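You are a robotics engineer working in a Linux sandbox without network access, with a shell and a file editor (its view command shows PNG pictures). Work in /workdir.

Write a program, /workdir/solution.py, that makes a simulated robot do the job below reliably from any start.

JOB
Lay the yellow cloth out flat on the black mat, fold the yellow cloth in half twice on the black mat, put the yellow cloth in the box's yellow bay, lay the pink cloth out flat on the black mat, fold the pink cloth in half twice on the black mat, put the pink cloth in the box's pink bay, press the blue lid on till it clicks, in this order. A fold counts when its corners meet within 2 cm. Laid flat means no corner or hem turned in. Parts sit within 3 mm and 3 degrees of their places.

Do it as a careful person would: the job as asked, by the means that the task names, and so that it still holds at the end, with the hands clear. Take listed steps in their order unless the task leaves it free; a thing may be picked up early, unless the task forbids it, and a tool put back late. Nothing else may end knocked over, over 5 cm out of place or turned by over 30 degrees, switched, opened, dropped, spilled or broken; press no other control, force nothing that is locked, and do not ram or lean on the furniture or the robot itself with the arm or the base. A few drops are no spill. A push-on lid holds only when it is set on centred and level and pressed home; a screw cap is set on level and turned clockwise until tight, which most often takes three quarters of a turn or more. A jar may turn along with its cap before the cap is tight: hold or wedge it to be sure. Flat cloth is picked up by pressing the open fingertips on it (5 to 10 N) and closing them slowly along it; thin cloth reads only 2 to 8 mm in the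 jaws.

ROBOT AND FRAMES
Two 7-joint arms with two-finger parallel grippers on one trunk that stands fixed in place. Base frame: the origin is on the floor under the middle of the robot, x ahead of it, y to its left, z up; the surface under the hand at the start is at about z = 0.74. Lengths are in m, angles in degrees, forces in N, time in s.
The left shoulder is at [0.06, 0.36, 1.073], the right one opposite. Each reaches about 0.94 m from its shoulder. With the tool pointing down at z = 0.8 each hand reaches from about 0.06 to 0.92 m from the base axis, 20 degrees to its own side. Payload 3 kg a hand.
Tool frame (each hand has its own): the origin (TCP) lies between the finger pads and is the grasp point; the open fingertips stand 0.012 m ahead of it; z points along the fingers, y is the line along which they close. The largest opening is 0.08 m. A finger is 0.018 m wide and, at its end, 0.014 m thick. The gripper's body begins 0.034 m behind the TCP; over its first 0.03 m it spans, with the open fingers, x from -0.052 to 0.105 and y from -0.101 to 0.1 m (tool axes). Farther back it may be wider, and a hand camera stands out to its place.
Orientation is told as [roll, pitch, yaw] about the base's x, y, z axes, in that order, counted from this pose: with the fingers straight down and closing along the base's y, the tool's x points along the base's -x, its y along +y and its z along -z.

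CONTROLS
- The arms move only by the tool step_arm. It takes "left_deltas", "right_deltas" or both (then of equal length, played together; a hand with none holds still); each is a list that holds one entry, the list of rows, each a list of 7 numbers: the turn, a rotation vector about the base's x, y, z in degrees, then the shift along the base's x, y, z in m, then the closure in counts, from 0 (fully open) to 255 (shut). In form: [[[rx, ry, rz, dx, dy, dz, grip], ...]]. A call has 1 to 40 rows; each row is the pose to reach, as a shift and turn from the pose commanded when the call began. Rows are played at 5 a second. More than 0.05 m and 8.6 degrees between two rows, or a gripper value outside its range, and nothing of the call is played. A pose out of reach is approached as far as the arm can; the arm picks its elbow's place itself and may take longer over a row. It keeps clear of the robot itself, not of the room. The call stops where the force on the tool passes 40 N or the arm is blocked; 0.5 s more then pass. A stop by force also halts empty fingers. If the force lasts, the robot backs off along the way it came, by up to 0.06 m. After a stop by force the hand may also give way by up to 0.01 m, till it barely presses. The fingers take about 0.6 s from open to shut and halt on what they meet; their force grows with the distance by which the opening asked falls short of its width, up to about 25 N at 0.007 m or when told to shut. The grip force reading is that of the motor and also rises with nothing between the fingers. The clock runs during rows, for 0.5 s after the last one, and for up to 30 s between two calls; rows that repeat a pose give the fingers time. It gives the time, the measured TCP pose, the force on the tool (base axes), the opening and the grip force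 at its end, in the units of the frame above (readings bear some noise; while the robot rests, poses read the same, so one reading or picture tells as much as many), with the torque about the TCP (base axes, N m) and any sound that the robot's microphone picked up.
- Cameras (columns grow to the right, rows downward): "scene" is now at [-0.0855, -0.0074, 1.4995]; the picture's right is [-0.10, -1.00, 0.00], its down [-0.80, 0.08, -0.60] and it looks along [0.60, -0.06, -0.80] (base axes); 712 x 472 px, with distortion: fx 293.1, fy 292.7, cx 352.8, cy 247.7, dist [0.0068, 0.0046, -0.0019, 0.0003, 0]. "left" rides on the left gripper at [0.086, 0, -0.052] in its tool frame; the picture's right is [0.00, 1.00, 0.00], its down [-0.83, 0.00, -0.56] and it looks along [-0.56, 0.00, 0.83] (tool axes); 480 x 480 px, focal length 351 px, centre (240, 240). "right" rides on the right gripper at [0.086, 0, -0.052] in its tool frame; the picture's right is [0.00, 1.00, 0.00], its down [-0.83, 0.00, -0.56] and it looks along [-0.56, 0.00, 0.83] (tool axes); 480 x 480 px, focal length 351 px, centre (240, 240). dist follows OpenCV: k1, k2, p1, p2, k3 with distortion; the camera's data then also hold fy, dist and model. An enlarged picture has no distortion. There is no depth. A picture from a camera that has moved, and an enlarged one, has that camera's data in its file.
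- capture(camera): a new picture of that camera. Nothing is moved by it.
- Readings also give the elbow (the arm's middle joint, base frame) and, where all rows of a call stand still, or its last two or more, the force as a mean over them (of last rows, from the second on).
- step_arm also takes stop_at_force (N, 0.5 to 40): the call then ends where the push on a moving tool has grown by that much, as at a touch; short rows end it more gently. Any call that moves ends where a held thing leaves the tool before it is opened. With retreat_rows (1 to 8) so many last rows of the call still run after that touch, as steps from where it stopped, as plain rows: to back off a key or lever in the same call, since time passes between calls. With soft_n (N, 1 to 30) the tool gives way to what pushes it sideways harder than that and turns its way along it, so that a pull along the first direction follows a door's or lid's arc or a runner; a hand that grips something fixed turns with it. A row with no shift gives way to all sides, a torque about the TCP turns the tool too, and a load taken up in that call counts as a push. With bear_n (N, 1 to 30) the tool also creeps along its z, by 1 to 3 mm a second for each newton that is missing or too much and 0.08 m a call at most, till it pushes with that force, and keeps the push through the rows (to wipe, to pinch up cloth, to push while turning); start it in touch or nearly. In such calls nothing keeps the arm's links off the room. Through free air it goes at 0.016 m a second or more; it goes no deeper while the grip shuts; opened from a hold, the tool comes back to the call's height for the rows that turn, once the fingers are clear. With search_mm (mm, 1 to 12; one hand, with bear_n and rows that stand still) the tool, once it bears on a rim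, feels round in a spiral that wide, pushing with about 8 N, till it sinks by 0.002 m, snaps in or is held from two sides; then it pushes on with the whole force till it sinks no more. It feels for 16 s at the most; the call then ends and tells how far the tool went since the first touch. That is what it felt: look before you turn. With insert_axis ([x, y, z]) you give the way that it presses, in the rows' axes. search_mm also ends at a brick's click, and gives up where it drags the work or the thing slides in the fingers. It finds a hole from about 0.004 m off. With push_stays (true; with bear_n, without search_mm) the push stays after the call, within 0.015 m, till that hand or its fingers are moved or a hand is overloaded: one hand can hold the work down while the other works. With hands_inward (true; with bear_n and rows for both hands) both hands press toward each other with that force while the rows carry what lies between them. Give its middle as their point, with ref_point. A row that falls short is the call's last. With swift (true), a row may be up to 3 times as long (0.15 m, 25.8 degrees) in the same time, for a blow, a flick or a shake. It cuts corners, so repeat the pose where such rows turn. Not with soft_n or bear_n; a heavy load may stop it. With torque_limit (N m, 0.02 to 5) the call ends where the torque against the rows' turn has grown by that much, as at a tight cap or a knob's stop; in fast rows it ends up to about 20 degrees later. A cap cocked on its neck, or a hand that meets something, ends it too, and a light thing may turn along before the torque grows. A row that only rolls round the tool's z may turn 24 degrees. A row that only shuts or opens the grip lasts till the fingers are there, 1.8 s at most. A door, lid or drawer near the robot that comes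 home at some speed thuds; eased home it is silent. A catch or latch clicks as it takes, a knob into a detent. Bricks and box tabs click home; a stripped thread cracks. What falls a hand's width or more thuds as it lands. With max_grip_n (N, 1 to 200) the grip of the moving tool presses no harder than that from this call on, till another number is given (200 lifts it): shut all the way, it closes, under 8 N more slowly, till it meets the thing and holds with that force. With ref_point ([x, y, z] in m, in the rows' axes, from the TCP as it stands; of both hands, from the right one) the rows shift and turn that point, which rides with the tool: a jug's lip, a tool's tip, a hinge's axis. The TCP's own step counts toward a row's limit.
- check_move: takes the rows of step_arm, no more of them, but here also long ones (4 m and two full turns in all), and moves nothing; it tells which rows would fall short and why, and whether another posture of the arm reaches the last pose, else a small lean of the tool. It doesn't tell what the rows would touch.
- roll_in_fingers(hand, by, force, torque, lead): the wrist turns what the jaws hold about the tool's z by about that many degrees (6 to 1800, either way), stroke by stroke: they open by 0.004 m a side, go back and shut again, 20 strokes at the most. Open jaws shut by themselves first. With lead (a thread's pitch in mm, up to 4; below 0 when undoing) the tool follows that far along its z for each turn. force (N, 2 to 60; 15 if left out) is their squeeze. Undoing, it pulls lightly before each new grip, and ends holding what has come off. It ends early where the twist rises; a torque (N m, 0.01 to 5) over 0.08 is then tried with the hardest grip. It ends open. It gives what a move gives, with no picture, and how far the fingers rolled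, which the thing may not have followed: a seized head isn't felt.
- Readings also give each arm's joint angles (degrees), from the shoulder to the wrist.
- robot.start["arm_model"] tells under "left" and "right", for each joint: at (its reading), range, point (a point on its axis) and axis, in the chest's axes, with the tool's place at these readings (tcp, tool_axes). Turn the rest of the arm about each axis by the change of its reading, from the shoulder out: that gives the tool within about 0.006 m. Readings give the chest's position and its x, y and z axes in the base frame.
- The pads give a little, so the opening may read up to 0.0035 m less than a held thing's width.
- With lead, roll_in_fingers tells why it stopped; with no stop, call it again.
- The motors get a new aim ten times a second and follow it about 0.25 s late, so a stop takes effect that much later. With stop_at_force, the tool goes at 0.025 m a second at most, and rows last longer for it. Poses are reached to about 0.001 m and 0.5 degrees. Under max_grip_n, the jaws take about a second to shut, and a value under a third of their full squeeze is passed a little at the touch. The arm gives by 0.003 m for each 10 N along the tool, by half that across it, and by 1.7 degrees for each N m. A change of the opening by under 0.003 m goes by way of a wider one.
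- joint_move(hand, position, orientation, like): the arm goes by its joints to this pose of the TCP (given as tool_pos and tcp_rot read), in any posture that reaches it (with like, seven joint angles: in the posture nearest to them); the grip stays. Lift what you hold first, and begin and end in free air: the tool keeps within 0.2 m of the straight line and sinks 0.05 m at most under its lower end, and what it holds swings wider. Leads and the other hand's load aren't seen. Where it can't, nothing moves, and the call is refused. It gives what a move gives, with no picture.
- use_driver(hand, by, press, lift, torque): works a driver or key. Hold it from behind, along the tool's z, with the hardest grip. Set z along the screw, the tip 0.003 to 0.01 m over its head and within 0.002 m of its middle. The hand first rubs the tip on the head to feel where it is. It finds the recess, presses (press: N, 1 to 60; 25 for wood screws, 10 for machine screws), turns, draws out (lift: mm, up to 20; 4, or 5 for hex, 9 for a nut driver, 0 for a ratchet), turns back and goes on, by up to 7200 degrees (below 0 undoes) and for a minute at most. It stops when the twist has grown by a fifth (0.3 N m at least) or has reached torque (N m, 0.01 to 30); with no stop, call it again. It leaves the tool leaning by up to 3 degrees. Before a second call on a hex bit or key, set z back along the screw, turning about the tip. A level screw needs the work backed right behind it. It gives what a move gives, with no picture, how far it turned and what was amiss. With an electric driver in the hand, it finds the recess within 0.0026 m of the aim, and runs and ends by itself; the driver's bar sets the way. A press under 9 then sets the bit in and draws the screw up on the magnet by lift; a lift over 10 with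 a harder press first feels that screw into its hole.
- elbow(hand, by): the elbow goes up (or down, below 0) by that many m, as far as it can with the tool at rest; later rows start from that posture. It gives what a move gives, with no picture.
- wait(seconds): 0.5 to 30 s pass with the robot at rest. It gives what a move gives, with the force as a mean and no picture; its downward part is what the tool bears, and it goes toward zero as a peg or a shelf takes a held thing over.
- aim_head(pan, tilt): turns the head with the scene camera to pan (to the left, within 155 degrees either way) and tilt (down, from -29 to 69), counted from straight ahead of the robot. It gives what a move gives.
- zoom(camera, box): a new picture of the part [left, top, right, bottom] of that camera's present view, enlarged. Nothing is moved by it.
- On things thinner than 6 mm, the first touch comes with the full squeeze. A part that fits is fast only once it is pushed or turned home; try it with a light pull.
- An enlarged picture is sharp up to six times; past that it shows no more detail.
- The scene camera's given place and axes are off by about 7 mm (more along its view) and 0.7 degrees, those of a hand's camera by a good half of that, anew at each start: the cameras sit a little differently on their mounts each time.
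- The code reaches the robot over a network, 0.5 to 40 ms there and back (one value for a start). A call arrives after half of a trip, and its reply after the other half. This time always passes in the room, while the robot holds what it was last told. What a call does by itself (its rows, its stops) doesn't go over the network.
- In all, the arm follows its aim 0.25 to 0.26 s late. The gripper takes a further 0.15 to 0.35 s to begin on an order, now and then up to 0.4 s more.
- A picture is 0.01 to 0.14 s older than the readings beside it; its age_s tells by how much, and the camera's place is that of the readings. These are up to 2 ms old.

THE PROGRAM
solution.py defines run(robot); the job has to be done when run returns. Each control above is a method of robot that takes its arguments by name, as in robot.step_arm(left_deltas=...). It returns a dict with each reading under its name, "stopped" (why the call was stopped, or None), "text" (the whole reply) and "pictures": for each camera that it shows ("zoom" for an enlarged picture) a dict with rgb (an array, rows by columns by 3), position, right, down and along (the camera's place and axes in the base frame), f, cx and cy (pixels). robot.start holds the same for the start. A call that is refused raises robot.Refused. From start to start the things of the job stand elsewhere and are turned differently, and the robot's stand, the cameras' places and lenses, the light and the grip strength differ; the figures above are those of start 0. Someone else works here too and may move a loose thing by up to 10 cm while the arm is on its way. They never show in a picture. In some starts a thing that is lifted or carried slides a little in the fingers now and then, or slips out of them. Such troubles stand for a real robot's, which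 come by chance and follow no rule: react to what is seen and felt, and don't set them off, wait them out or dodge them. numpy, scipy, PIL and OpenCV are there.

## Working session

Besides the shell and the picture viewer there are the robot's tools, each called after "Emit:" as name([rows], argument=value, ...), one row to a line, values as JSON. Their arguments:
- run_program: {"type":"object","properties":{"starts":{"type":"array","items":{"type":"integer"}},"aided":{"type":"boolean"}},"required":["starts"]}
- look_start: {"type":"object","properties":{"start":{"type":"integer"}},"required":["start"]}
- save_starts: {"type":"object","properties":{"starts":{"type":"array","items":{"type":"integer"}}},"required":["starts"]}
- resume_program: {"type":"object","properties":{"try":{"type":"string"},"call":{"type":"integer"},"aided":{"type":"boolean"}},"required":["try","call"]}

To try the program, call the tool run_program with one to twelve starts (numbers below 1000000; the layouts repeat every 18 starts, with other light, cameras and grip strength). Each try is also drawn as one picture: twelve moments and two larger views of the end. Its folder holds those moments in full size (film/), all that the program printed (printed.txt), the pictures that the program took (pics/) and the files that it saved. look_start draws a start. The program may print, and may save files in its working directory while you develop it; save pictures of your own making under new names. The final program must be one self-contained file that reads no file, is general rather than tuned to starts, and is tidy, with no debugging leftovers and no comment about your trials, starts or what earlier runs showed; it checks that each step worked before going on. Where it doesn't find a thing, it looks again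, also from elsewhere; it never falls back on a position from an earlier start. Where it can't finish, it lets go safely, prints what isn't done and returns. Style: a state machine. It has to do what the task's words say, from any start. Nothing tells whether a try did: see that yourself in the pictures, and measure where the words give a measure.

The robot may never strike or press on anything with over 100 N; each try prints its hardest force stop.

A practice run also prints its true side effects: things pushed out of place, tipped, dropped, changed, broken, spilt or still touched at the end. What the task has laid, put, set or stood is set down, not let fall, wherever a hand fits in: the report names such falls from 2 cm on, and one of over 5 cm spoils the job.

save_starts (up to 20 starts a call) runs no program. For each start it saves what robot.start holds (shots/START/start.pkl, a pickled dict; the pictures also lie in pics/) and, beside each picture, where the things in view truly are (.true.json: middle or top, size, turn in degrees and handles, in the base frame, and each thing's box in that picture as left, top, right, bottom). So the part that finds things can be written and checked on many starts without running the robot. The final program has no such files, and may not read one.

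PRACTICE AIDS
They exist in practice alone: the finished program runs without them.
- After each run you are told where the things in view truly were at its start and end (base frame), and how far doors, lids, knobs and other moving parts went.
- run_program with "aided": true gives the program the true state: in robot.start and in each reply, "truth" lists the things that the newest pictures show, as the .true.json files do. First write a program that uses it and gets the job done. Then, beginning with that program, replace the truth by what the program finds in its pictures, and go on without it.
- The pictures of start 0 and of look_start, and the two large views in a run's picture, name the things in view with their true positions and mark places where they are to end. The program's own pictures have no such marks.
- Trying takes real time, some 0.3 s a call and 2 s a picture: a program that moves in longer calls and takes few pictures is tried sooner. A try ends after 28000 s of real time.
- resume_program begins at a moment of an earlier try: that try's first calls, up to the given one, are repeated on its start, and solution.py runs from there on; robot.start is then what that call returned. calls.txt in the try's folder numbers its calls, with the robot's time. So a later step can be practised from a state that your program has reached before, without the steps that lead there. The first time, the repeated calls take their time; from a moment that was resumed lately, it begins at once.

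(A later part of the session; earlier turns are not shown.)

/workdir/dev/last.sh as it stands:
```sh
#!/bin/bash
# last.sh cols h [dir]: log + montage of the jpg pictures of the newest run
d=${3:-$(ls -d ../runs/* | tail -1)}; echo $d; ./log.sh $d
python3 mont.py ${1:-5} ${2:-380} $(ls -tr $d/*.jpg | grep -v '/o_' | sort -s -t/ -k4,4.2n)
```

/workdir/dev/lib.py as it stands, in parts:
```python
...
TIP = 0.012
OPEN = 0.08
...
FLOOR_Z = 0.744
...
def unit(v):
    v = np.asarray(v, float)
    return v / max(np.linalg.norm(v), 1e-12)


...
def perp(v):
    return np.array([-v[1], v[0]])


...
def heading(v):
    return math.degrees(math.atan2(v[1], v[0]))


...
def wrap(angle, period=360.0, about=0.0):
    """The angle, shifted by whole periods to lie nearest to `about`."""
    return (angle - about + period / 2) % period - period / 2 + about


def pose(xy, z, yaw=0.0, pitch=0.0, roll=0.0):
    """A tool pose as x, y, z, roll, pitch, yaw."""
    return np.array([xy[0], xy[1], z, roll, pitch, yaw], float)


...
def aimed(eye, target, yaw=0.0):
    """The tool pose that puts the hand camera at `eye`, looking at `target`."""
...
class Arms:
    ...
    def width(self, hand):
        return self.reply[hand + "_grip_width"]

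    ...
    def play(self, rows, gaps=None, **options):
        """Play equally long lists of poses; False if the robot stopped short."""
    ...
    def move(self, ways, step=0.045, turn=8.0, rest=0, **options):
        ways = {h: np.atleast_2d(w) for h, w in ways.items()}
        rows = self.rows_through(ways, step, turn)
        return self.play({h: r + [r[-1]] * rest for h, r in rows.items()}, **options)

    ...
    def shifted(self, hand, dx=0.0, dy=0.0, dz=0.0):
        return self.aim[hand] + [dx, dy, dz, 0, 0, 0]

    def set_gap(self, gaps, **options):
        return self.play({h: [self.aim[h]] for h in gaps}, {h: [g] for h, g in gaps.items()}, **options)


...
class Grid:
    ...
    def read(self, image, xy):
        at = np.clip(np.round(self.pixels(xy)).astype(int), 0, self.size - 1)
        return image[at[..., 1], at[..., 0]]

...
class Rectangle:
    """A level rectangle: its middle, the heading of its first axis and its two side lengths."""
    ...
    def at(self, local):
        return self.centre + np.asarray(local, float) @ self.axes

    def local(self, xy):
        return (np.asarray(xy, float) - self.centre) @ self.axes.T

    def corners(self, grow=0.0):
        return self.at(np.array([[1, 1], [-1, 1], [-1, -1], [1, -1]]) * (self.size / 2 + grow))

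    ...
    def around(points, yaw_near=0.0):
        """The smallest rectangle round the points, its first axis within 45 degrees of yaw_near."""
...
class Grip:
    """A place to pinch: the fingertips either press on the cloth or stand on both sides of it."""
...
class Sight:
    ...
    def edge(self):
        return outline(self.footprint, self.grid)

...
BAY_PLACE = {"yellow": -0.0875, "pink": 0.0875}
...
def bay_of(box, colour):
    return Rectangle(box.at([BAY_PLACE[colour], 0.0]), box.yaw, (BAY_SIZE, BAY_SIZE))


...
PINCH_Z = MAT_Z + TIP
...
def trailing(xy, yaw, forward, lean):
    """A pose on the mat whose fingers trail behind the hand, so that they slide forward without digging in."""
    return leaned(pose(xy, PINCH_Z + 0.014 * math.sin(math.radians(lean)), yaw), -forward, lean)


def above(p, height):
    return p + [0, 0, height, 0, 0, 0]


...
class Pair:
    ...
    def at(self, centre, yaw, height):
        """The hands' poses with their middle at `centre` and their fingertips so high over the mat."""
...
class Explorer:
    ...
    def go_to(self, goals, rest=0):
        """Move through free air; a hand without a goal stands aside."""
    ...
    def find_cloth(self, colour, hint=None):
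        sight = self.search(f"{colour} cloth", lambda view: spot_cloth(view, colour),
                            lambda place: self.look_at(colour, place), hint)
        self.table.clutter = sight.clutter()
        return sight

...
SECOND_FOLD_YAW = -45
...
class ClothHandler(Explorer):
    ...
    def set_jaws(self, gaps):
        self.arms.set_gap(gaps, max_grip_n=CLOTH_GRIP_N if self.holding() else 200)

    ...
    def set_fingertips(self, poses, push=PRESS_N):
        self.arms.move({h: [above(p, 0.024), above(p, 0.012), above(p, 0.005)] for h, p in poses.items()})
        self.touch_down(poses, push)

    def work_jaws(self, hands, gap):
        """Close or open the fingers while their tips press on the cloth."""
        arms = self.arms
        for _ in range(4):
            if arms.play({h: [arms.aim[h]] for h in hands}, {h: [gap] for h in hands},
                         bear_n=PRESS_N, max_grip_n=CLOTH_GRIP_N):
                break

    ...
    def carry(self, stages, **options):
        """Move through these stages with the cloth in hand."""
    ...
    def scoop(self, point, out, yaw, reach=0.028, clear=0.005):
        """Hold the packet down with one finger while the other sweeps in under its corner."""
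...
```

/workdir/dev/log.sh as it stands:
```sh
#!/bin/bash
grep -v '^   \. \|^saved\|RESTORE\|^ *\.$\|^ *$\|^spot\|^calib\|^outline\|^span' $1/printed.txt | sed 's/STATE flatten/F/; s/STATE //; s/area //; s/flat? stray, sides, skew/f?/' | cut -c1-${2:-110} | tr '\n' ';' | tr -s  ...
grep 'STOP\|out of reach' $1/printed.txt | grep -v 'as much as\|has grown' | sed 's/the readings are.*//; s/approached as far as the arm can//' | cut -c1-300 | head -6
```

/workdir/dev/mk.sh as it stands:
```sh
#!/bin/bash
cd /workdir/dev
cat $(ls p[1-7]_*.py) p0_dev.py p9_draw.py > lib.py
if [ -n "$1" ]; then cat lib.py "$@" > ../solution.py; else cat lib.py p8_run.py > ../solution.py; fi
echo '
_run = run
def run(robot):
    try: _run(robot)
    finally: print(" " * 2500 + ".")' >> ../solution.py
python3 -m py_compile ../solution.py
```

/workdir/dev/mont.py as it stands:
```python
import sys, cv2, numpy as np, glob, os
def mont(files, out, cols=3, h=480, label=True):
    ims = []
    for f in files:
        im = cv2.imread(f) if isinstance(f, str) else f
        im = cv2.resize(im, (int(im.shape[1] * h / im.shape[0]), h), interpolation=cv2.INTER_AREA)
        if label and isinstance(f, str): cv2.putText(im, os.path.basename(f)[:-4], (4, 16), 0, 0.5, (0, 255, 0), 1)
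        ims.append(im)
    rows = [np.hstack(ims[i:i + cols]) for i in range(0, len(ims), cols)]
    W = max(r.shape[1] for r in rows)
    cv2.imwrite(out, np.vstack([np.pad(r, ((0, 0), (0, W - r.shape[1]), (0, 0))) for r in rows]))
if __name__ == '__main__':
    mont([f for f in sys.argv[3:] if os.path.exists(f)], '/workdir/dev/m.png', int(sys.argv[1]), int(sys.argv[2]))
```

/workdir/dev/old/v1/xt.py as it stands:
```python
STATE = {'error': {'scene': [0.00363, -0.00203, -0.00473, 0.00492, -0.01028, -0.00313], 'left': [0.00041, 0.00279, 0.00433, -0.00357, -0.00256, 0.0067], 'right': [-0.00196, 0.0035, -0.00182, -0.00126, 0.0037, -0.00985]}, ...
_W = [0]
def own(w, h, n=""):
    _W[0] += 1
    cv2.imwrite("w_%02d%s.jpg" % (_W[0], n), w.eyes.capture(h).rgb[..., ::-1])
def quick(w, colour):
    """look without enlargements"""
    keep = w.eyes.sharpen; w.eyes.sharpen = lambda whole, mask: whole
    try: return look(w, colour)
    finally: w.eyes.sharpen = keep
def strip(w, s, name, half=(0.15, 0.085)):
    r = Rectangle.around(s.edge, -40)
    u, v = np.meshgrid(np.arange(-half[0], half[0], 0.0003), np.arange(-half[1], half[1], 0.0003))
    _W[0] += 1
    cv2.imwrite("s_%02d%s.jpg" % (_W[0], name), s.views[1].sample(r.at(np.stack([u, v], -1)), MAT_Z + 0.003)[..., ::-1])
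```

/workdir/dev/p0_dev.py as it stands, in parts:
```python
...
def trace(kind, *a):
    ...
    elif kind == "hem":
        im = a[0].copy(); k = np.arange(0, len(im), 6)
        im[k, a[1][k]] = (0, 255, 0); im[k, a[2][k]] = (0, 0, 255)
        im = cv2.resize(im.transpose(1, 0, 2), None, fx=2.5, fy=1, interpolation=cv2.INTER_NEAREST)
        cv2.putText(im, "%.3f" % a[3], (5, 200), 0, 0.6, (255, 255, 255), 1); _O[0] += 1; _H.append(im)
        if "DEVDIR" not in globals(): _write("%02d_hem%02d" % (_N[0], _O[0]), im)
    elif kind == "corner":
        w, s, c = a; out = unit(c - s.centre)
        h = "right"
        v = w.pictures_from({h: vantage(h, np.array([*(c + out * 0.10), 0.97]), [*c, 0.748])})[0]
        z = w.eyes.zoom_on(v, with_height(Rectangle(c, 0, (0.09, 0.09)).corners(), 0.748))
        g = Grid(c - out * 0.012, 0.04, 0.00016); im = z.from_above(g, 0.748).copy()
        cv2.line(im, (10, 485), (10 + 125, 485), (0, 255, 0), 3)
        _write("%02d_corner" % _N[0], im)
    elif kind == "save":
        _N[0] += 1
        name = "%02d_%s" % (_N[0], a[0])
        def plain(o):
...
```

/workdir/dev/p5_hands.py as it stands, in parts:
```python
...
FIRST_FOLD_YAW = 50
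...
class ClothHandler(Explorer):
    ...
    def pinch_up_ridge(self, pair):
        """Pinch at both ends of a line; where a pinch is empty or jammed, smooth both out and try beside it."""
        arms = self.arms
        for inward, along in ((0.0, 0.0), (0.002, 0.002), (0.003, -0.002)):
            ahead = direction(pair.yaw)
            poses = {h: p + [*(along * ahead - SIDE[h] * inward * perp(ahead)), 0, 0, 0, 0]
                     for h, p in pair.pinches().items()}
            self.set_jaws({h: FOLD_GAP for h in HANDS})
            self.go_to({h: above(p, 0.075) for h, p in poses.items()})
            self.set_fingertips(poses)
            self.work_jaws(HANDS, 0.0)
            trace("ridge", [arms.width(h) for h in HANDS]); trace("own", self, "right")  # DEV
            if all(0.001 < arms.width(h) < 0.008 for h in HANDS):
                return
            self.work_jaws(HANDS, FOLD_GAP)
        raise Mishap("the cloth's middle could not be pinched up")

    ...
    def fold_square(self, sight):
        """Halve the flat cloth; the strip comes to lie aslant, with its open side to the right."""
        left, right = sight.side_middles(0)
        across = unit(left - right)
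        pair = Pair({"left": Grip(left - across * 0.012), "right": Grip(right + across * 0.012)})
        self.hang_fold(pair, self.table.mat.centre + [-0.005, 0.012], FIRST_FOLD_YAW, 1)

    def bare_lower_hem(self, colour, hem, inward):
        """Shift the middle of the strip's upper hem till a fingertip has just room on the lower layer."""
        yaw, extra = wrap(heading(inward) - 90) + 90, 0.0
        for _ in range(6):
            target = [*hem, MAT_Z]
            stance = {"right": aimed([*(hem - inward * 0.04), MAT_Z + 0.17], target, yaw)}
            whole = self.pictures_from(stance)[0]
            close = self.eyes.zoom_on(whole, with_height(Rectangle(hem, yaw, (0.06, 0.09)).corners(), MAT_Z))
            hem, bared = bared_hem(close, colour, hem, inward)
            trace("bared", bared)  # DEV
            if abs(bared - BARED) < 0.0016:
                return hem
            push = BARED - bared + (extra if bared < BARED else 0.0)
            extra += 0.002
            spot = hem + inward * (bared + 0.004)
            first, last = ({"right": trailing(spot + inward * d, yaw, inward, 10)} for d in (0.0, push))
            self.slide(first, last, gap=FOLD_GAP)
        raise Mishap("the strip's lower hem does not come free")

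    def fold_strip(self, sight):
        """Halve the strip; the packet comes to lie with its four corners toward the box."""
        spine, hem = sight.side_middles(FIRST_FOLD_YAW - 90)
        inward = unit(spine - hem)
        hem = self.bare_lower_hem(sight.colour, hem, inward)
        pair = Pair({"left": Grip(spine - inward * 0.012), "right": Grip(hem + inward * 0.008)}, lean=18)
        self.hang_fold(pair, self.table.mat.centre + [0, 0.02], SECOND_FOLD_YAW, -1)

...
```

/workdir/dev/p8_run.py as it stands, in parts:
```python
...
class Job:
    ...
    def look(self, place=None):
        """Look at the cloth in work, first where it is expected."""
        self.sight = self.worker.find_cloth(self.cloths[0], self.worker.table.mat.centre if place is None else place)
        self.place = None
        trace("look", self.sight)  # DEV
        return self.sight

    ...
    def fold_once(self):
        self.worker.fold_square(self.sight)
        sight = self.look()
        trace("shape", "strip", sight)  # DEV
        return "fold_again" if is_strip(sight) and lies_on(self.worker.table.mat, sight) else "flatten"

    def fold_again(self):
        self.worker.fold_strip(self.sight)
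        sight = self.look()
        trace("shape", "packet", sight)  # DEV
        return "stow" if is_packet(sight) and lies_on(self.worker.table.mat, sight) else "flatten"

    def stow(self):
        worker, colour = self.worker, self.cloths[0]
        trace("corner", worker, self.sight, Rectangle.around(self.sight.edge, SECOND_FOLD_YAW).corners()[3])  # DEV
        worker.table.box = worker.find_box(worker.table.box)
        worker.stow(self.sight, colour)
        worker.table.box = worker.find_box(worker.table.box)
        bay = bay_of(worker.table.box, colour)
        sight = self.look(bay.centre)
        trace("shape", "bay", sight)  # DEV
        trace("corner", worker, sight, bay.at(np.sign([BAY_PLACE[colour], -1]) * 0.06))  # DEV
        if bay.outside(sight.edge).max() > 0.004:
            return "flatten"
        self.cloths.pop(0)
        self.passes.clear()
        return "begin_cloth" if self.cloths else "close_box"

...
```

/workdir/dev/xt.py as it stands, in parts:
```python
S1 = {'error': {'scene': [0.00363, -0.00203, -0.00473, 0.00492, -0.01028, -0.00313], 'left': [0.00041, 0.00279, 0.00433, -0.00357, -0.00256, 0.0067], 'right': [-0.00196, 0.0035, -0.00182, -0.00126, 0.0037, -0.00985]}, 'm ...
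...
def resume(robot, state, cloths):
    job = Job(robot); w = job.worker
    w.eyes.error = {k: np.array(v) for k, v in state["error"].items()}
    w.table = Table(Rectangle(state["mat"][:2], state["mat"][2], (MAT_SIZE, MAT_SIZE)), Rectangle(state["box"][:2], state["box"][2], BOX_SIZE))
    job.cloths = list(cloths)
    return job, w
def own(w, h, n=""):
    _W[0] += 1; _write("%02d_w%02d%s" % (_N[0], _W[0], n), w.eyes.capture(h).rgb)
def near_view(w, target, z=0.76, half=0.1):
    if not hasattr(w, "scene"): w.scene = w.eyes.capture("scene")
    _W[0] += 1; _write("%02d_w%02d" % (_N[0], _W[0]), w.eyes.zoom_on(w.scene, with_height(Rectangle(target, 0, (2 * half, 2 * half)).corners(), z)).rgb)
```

View /workdir/dev/m.png

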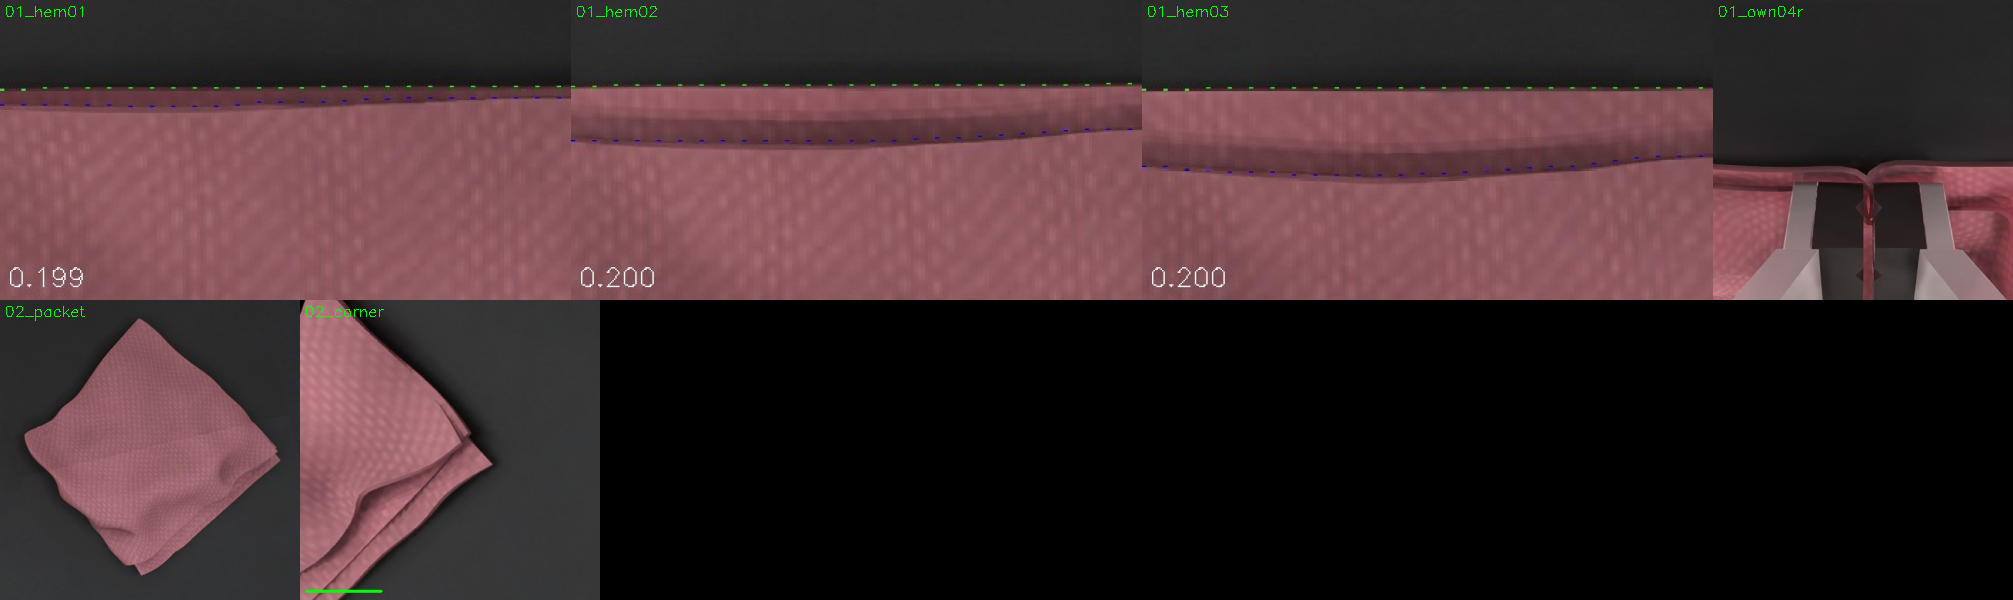

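```bash
cd /workdir/dev; cat > e31.py <<'E'
def stow2(w, sight, colour, mode, path, film=True):
    arms, box, h = w.arms, w.table.box, "right"
    packet = Rectangle.around(sight.edge, SECOND_FOLD_YAW)
    out = unit(packet.corners()[3] - packet.centre)
    along, across = sight.edge @ out, sight.edge @ perp(out)
    if mode == "straddle":
        d = 0.022
        near = across[along > along.max() - d - 0.009]
        place = out * (along.max() - d) + perp(out) * (near.min() + near.max()) / 2
        yaw = wrap(heading(out), 180, 90); p = pose(place, PINCH_Z, yaw)
        print("gap", np.ptp(near))
        w.set_jaws({h: min(np.ptp(near) + 0.008, OPEN)}); w.go_to({h: above(p, 0.07)}); w.set_fingertips({h: p})
        w.work_jaws([h], 0.0); own(w, h)
        arms.play({h: [arms.aim[h]] * 2}, max_grip_n=18); print("width", arms.width(h))
    else:
        yaw = wrap(heading(out) + 90, 180); w.scoop(sight.edge[np.argmax(along)], out, yaw, reach=mode); own(w, h)
    sx, sy = np.sign([BAY_PLACE[colour], -box.local(packet.centre)[1]])
    course = unit(np.array([sx, sy]) @ box.axes); aside = unit(np.array([-sx, sy]) @ box.axes)
    yaw += wrap(heading(course) - heading(out))
    bay = bay_of(box, colour).centre
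    for k, (a, b, height) in enumerate(path):
        w.carry([{h: pose(bay + course * a + aside * b, FLOOR_Z + TIP + height, yaw)}], step=0.02)
        if film and k in film: near_view(w, bay - course * 0.05, 0.77, 0.13)
    arms.set_gap({h: 0.03 if mode == "straddle" else 0.02})
    arms.move({h: [arms.shifted(h, dz=0.015), arms.shifted(h, dz=0.08)]})
    s = w.find_cloth(colour, bay); trace("shape", "bay", s); trace("look", s)
    trace("corner", w, s, bay + course * 0.085)
PATH = ((-0.17, 0.02, 0.046), (-0.09, 0.015, 0.046), (-0.04, 0.01, 0.044), (0.01, 0.005, 0.035), (0.04, 0.002, 0.022), (0.07, 0, 0.008))
E
cat > e32.py <<'E'
def run(robot):
    job, w = resume(robot, S1, ["pink"])
    stow2(w, job.look(), "pink", "straddle", PATH, (2, 3, 4, 5))
E
./mk.sh p8_run.py xt.py e31.py e32.py; tail -5 ../runs/044_start1/calls.txt; tail -16 ../runs/044_start1/calls.txt | head -4
```

```text
303 344.0 s zoom
304 344.1 s zoom
305 347.7 s step_arm
306 347.7 s capture
307 347.8 s zoom
292 331.5 s step_arm
293 331.5 s zoom
294 333.0 s step_arm
295 334.9 s step_arm
```

Emit:
resume_program(try="044_start1", call=307)

```text
start 1: the program ran to its end; ended at 384 s after 42 calls; force stops 1, the hardest at 40 N; side effects: none; picture: runs/045_start1/film.png
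truly, at the start (base frame, m): yellow cloth middle [0.449, 0.402, 0.761]; black mat top [0.545, 0.07, 0.742], turned -90.0 degrees; box's yellow bay top [0.467, -0.205, 0.744], turned -90.0 degrees; pink cloth middle [0.72, 0.404, 0.755]; box's pink bay top [0.642, -0.205, 0.744], turned -90.0 degrees; blue lid middle [0.555, -0.412, 0.757], turned -93.0 degrees; grey wipe box middle [0.555, -0.205, 0.76], turned -90.0 degrees; folded work t-shirt middle [0.575, 0.728, 0.769], turned -89.0 degrees; folded work t-shirt middle [0.571, 0.718, 0.749], turned -91.0 degrees
truly, at the end (base frame, m): yellow cloth middle [0.449, 0.402, 0.761]; black mat top [0.545, 0.07, 0.742], turned -90.0 degrees; box's yellow bay top [0.467, -0.205, 0.744], turned -90.0 degrees; pink cloth middle [0.653, -0.186, 0.761]; box's pink bay top [0.642, -0.205, 0.744], turned -90.0 degrees; blue lid middle [0.555, -0.412, 0.757], turned -93.0 degrees; grey wipe box middle [0.555, -0.205, 0.76], turned -90.0 degrees; dimmer board middle [0.665, -0.695, 0.764], turned -86.0 degrees; folded work t-shirt middle [0.575, 0.728, 0.769], turned -89.0 degrees; folded work t-shirt middle [0.571, 0.718, 0.749], turned -91.0 degrees
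                                                                                                                                                                                                                                                                                                                                                                                                                                                                                                                                                                                                                                                                                                                                                                                                                                                                                                                                                                                                                                                                                                                                                                                                                                                                                                                                                                                                                                                                                                                                                                                                                                                                                                                                                                                                                                                                                                                                                                                                                                                                                                                                                                                                                                                                                                                                                                                                                                                                                                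                                                                                                  .
```

```bash
cd /workdir/dev; ./last.sh 4 340
```

```text
../runs/045_start1
 0.0154 [0.1345 0.1264] yaw 45 fill 0.904 at [0.539 0.095];gap 0.06175073573106271;width 0.0053; 0.0195 [0.1487 0.1908] yaw 0 fill 0.687 at [ 0.641 -0.183];

   . t=363.1 r81 L [0.452, 0.484, 1.084] [0, 0, 0] F[-1, -1, 1] w0.0802 g0 R [0.537, 0.026, 0.754] [0, 0, 88] F[0, 1, 1] w0.0218 g0 {'bear_n': 5, 'max_grip_n': 9} STOP:stopped in row 1 (right hand): the force on the tool passed its limit at 40 N (
```

View /workdir/dev/m.png

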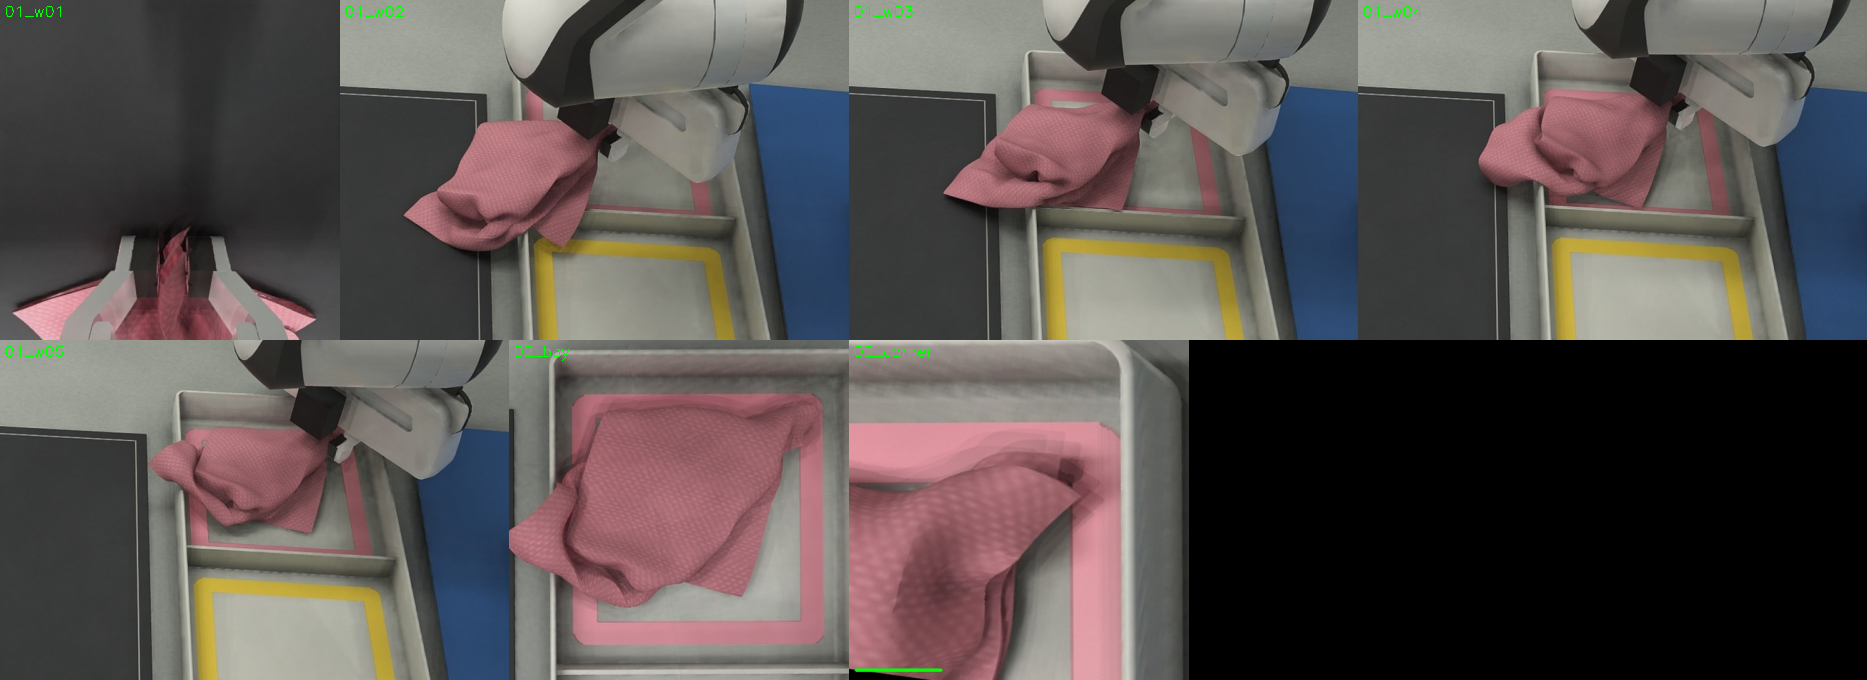

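```bash
cd /workdir/dev; python3 - <<'E'
def sub(f, a, b, n=1):
    s=open(f).read(); assert a in s, (f,a); open(f,'w').write(s.replace(a,b,n))
sub('p5_hands.py','with its open side to the right','with its open side to the left')
sub('p5_hands.py','self.table.mat.centre + [-0.005, 0.012], FIRST_FOLD_YAW, 1)','self.table.mat.centre + [0, 0.008], FIRST_FOLD_YAW, -1)')
sub('p5_hands.py','yaw, extra = wrap(heading(inward) - 90) + 90, 0.0','yaw, extra = wrap(heading(inward), about=-90), 0.0')
sub('p5_hands.py','stance = {"right": aimed([*(hem','stance = {"left": aimed([*(hem')
sub('p5_hands.py','({"right": trailing(spot','({"left": trailing(spot')
sub('p5_hands.py','with its four corners toward the box','with its closed corner toward the box')
sub('p5_hands.py','spine, hem = sight.side','hem, spine = sight.side')
sub('p5_hands.py','{"left": Grip(spine - inward * 0.012), "right": Grip(hem + inward * 0.008)}','{"left": Grip(hem + inward * 0.008), "right": Grip(spine - inward * 0.012)}')
sub('p5_hands.py','SECOND_FOLD_YAW, -1)','SECOND_FOLD_YAW, 1)')
sub('p5_hands.py','trace("own", self, "right")','trace("own", self, "left")')
sub('p8_run.py','SECOND_FOLD_YAW).corners()[3])','SECOND_FOLD_YAW).corners()[1])')
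sub('p8_run.py','bay.at(np.sign([BAY_PLACE[colour], -1]) * 0.06)','bay.at(-np.sign([BAY_PLACE[colour], -1]) * 0.06)')
sub('p0_dev.py','''        h = "right"
''','''        h = "left" if s.centre[1] > w.table.mat.centre[1] - 0.1 else "right"
''')
E
cat > e30.py <<'E'
def run(robot):
    job, w = resume(robot, S1, ["pink"])
    job.look(); print(job.fold_once()); print(job.fold_again())
    trace("corner", w, job.sight, Rectangle.around(job.sight.edge, SECOND_FOLD_YAW).corners()[1])
E
./mk.sh p8_run.py xt.py e30.py
```

```text
(no output)
```

Emit:
resume_program(try="031_start1", call=231)

```text
start 1: the program ran to its end; ended at 348 s after 74 calls; force stops 0; side effects: none; picture: runs/046_start1/film.png
truly, at the start (base frame, m): yellow cloth middle [0.449, 0.402, 0.761]; black mat top [0.545, 0.07, 0.742], turned -90.0 degrees; box's yellow bay top [0.467, -0.205, 0.744], turned -90.0 degrees; pink cloth middle [0.72, 0.404, 0.755]; box's pink bay top [0.642, -0.205, 0.744], turned -90.0 degrees; blue lid middle [0.555, -0.412, 0.757], turned -93.0 degrees; grey wipe box middle [0.555, -0.205, 0.76], turned -90.0 degrees; folded work t-shirt middle [0.575, 0.728, 0.769], turned -89.0 degrees; folded work t-shirt middle [0.571, 0.718, 0.749], turned -91.0 degrees
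truly, at the end (base frame, m): yellow cloth middle [0.449, 0.402, 0.761]; black mat top [0.545, 0.07, 0.742], turned -90.0 degrees; box's yellow bay top [0.467, -0.205, 0.744], turned -90.0 degrees; pink cloth middle [0.514, 0.073, 0.751]; box's pink bay top [0.642, -0.205, 0.744], turned -90.0 degrees; blue lid middle [0.555, -0.412, 0.757], turned -93.0 degrees; ring nut middle [0.49, -0.625, 0.744], turned -90.0 degrees; yellow knob middle [0.565, -0.615, 0.749], turned -160.0 degrees; thumb nut middle [0.425, -0.66, 0.746], turned -90.0 degrees; ring nut middle [0.49, -0.672, 0.744], turned -90.0 degrees; blue knob middle [0.565, -0.667, 0.749], turned -110.0 degrees; thumb nut middle [0.425, -0.72, 0.746], turned -90.0 degrees; ring nut middle [0.49, -0.719, 0.744], turned -90.0 degrees; red knob middle [0.565, -0.719, 0.749], turned -50.0 degrees; grey wipe box middle [0.555, -0.205, 0.76], turned -90.0 degrees; ring nut middle [0.49, -0.766, 0.744], turned -90.0 degrees
                                                                                                                                                                                                                                                                                                                                                                                                                                                                                                                                                                                                                                                                                                                                                                                                                                                                                                                                                                                                                                                                                                                                                                                                                                                                                                                                                                                                                                                            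                                                                                                                                                                                                                                                                                                                                                                                                                                                                                                                                                                                                                                                                                                                                                                                                                                                                                                                                                                                                                                                                                                                                      .
```

```bash
cd /workdir/dev; ./last.sh 4 300; tail -1 $(ls -d ../runs/* | tail -1)/calls.txt
```

```text
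../runs/046_start1
 0.0646 [0.2578 0.2555] yaw 1 fill 0.981 at [0.562 0.068];ridge [0.0027, 0.0024]; 0.0323 [0.2581 0.1271] yaw -39 fill 0.984 at [0.538 0.076];fold_again;bared 0.0009;bared 0.0059;bared 0.01;ridge [0.0026, 0.0036]; 0.0209 [0.154 0.1872] yaw -45 fill 0.724 at [0.509 0.07 ];flatten;

305 348.1 s zoom
```

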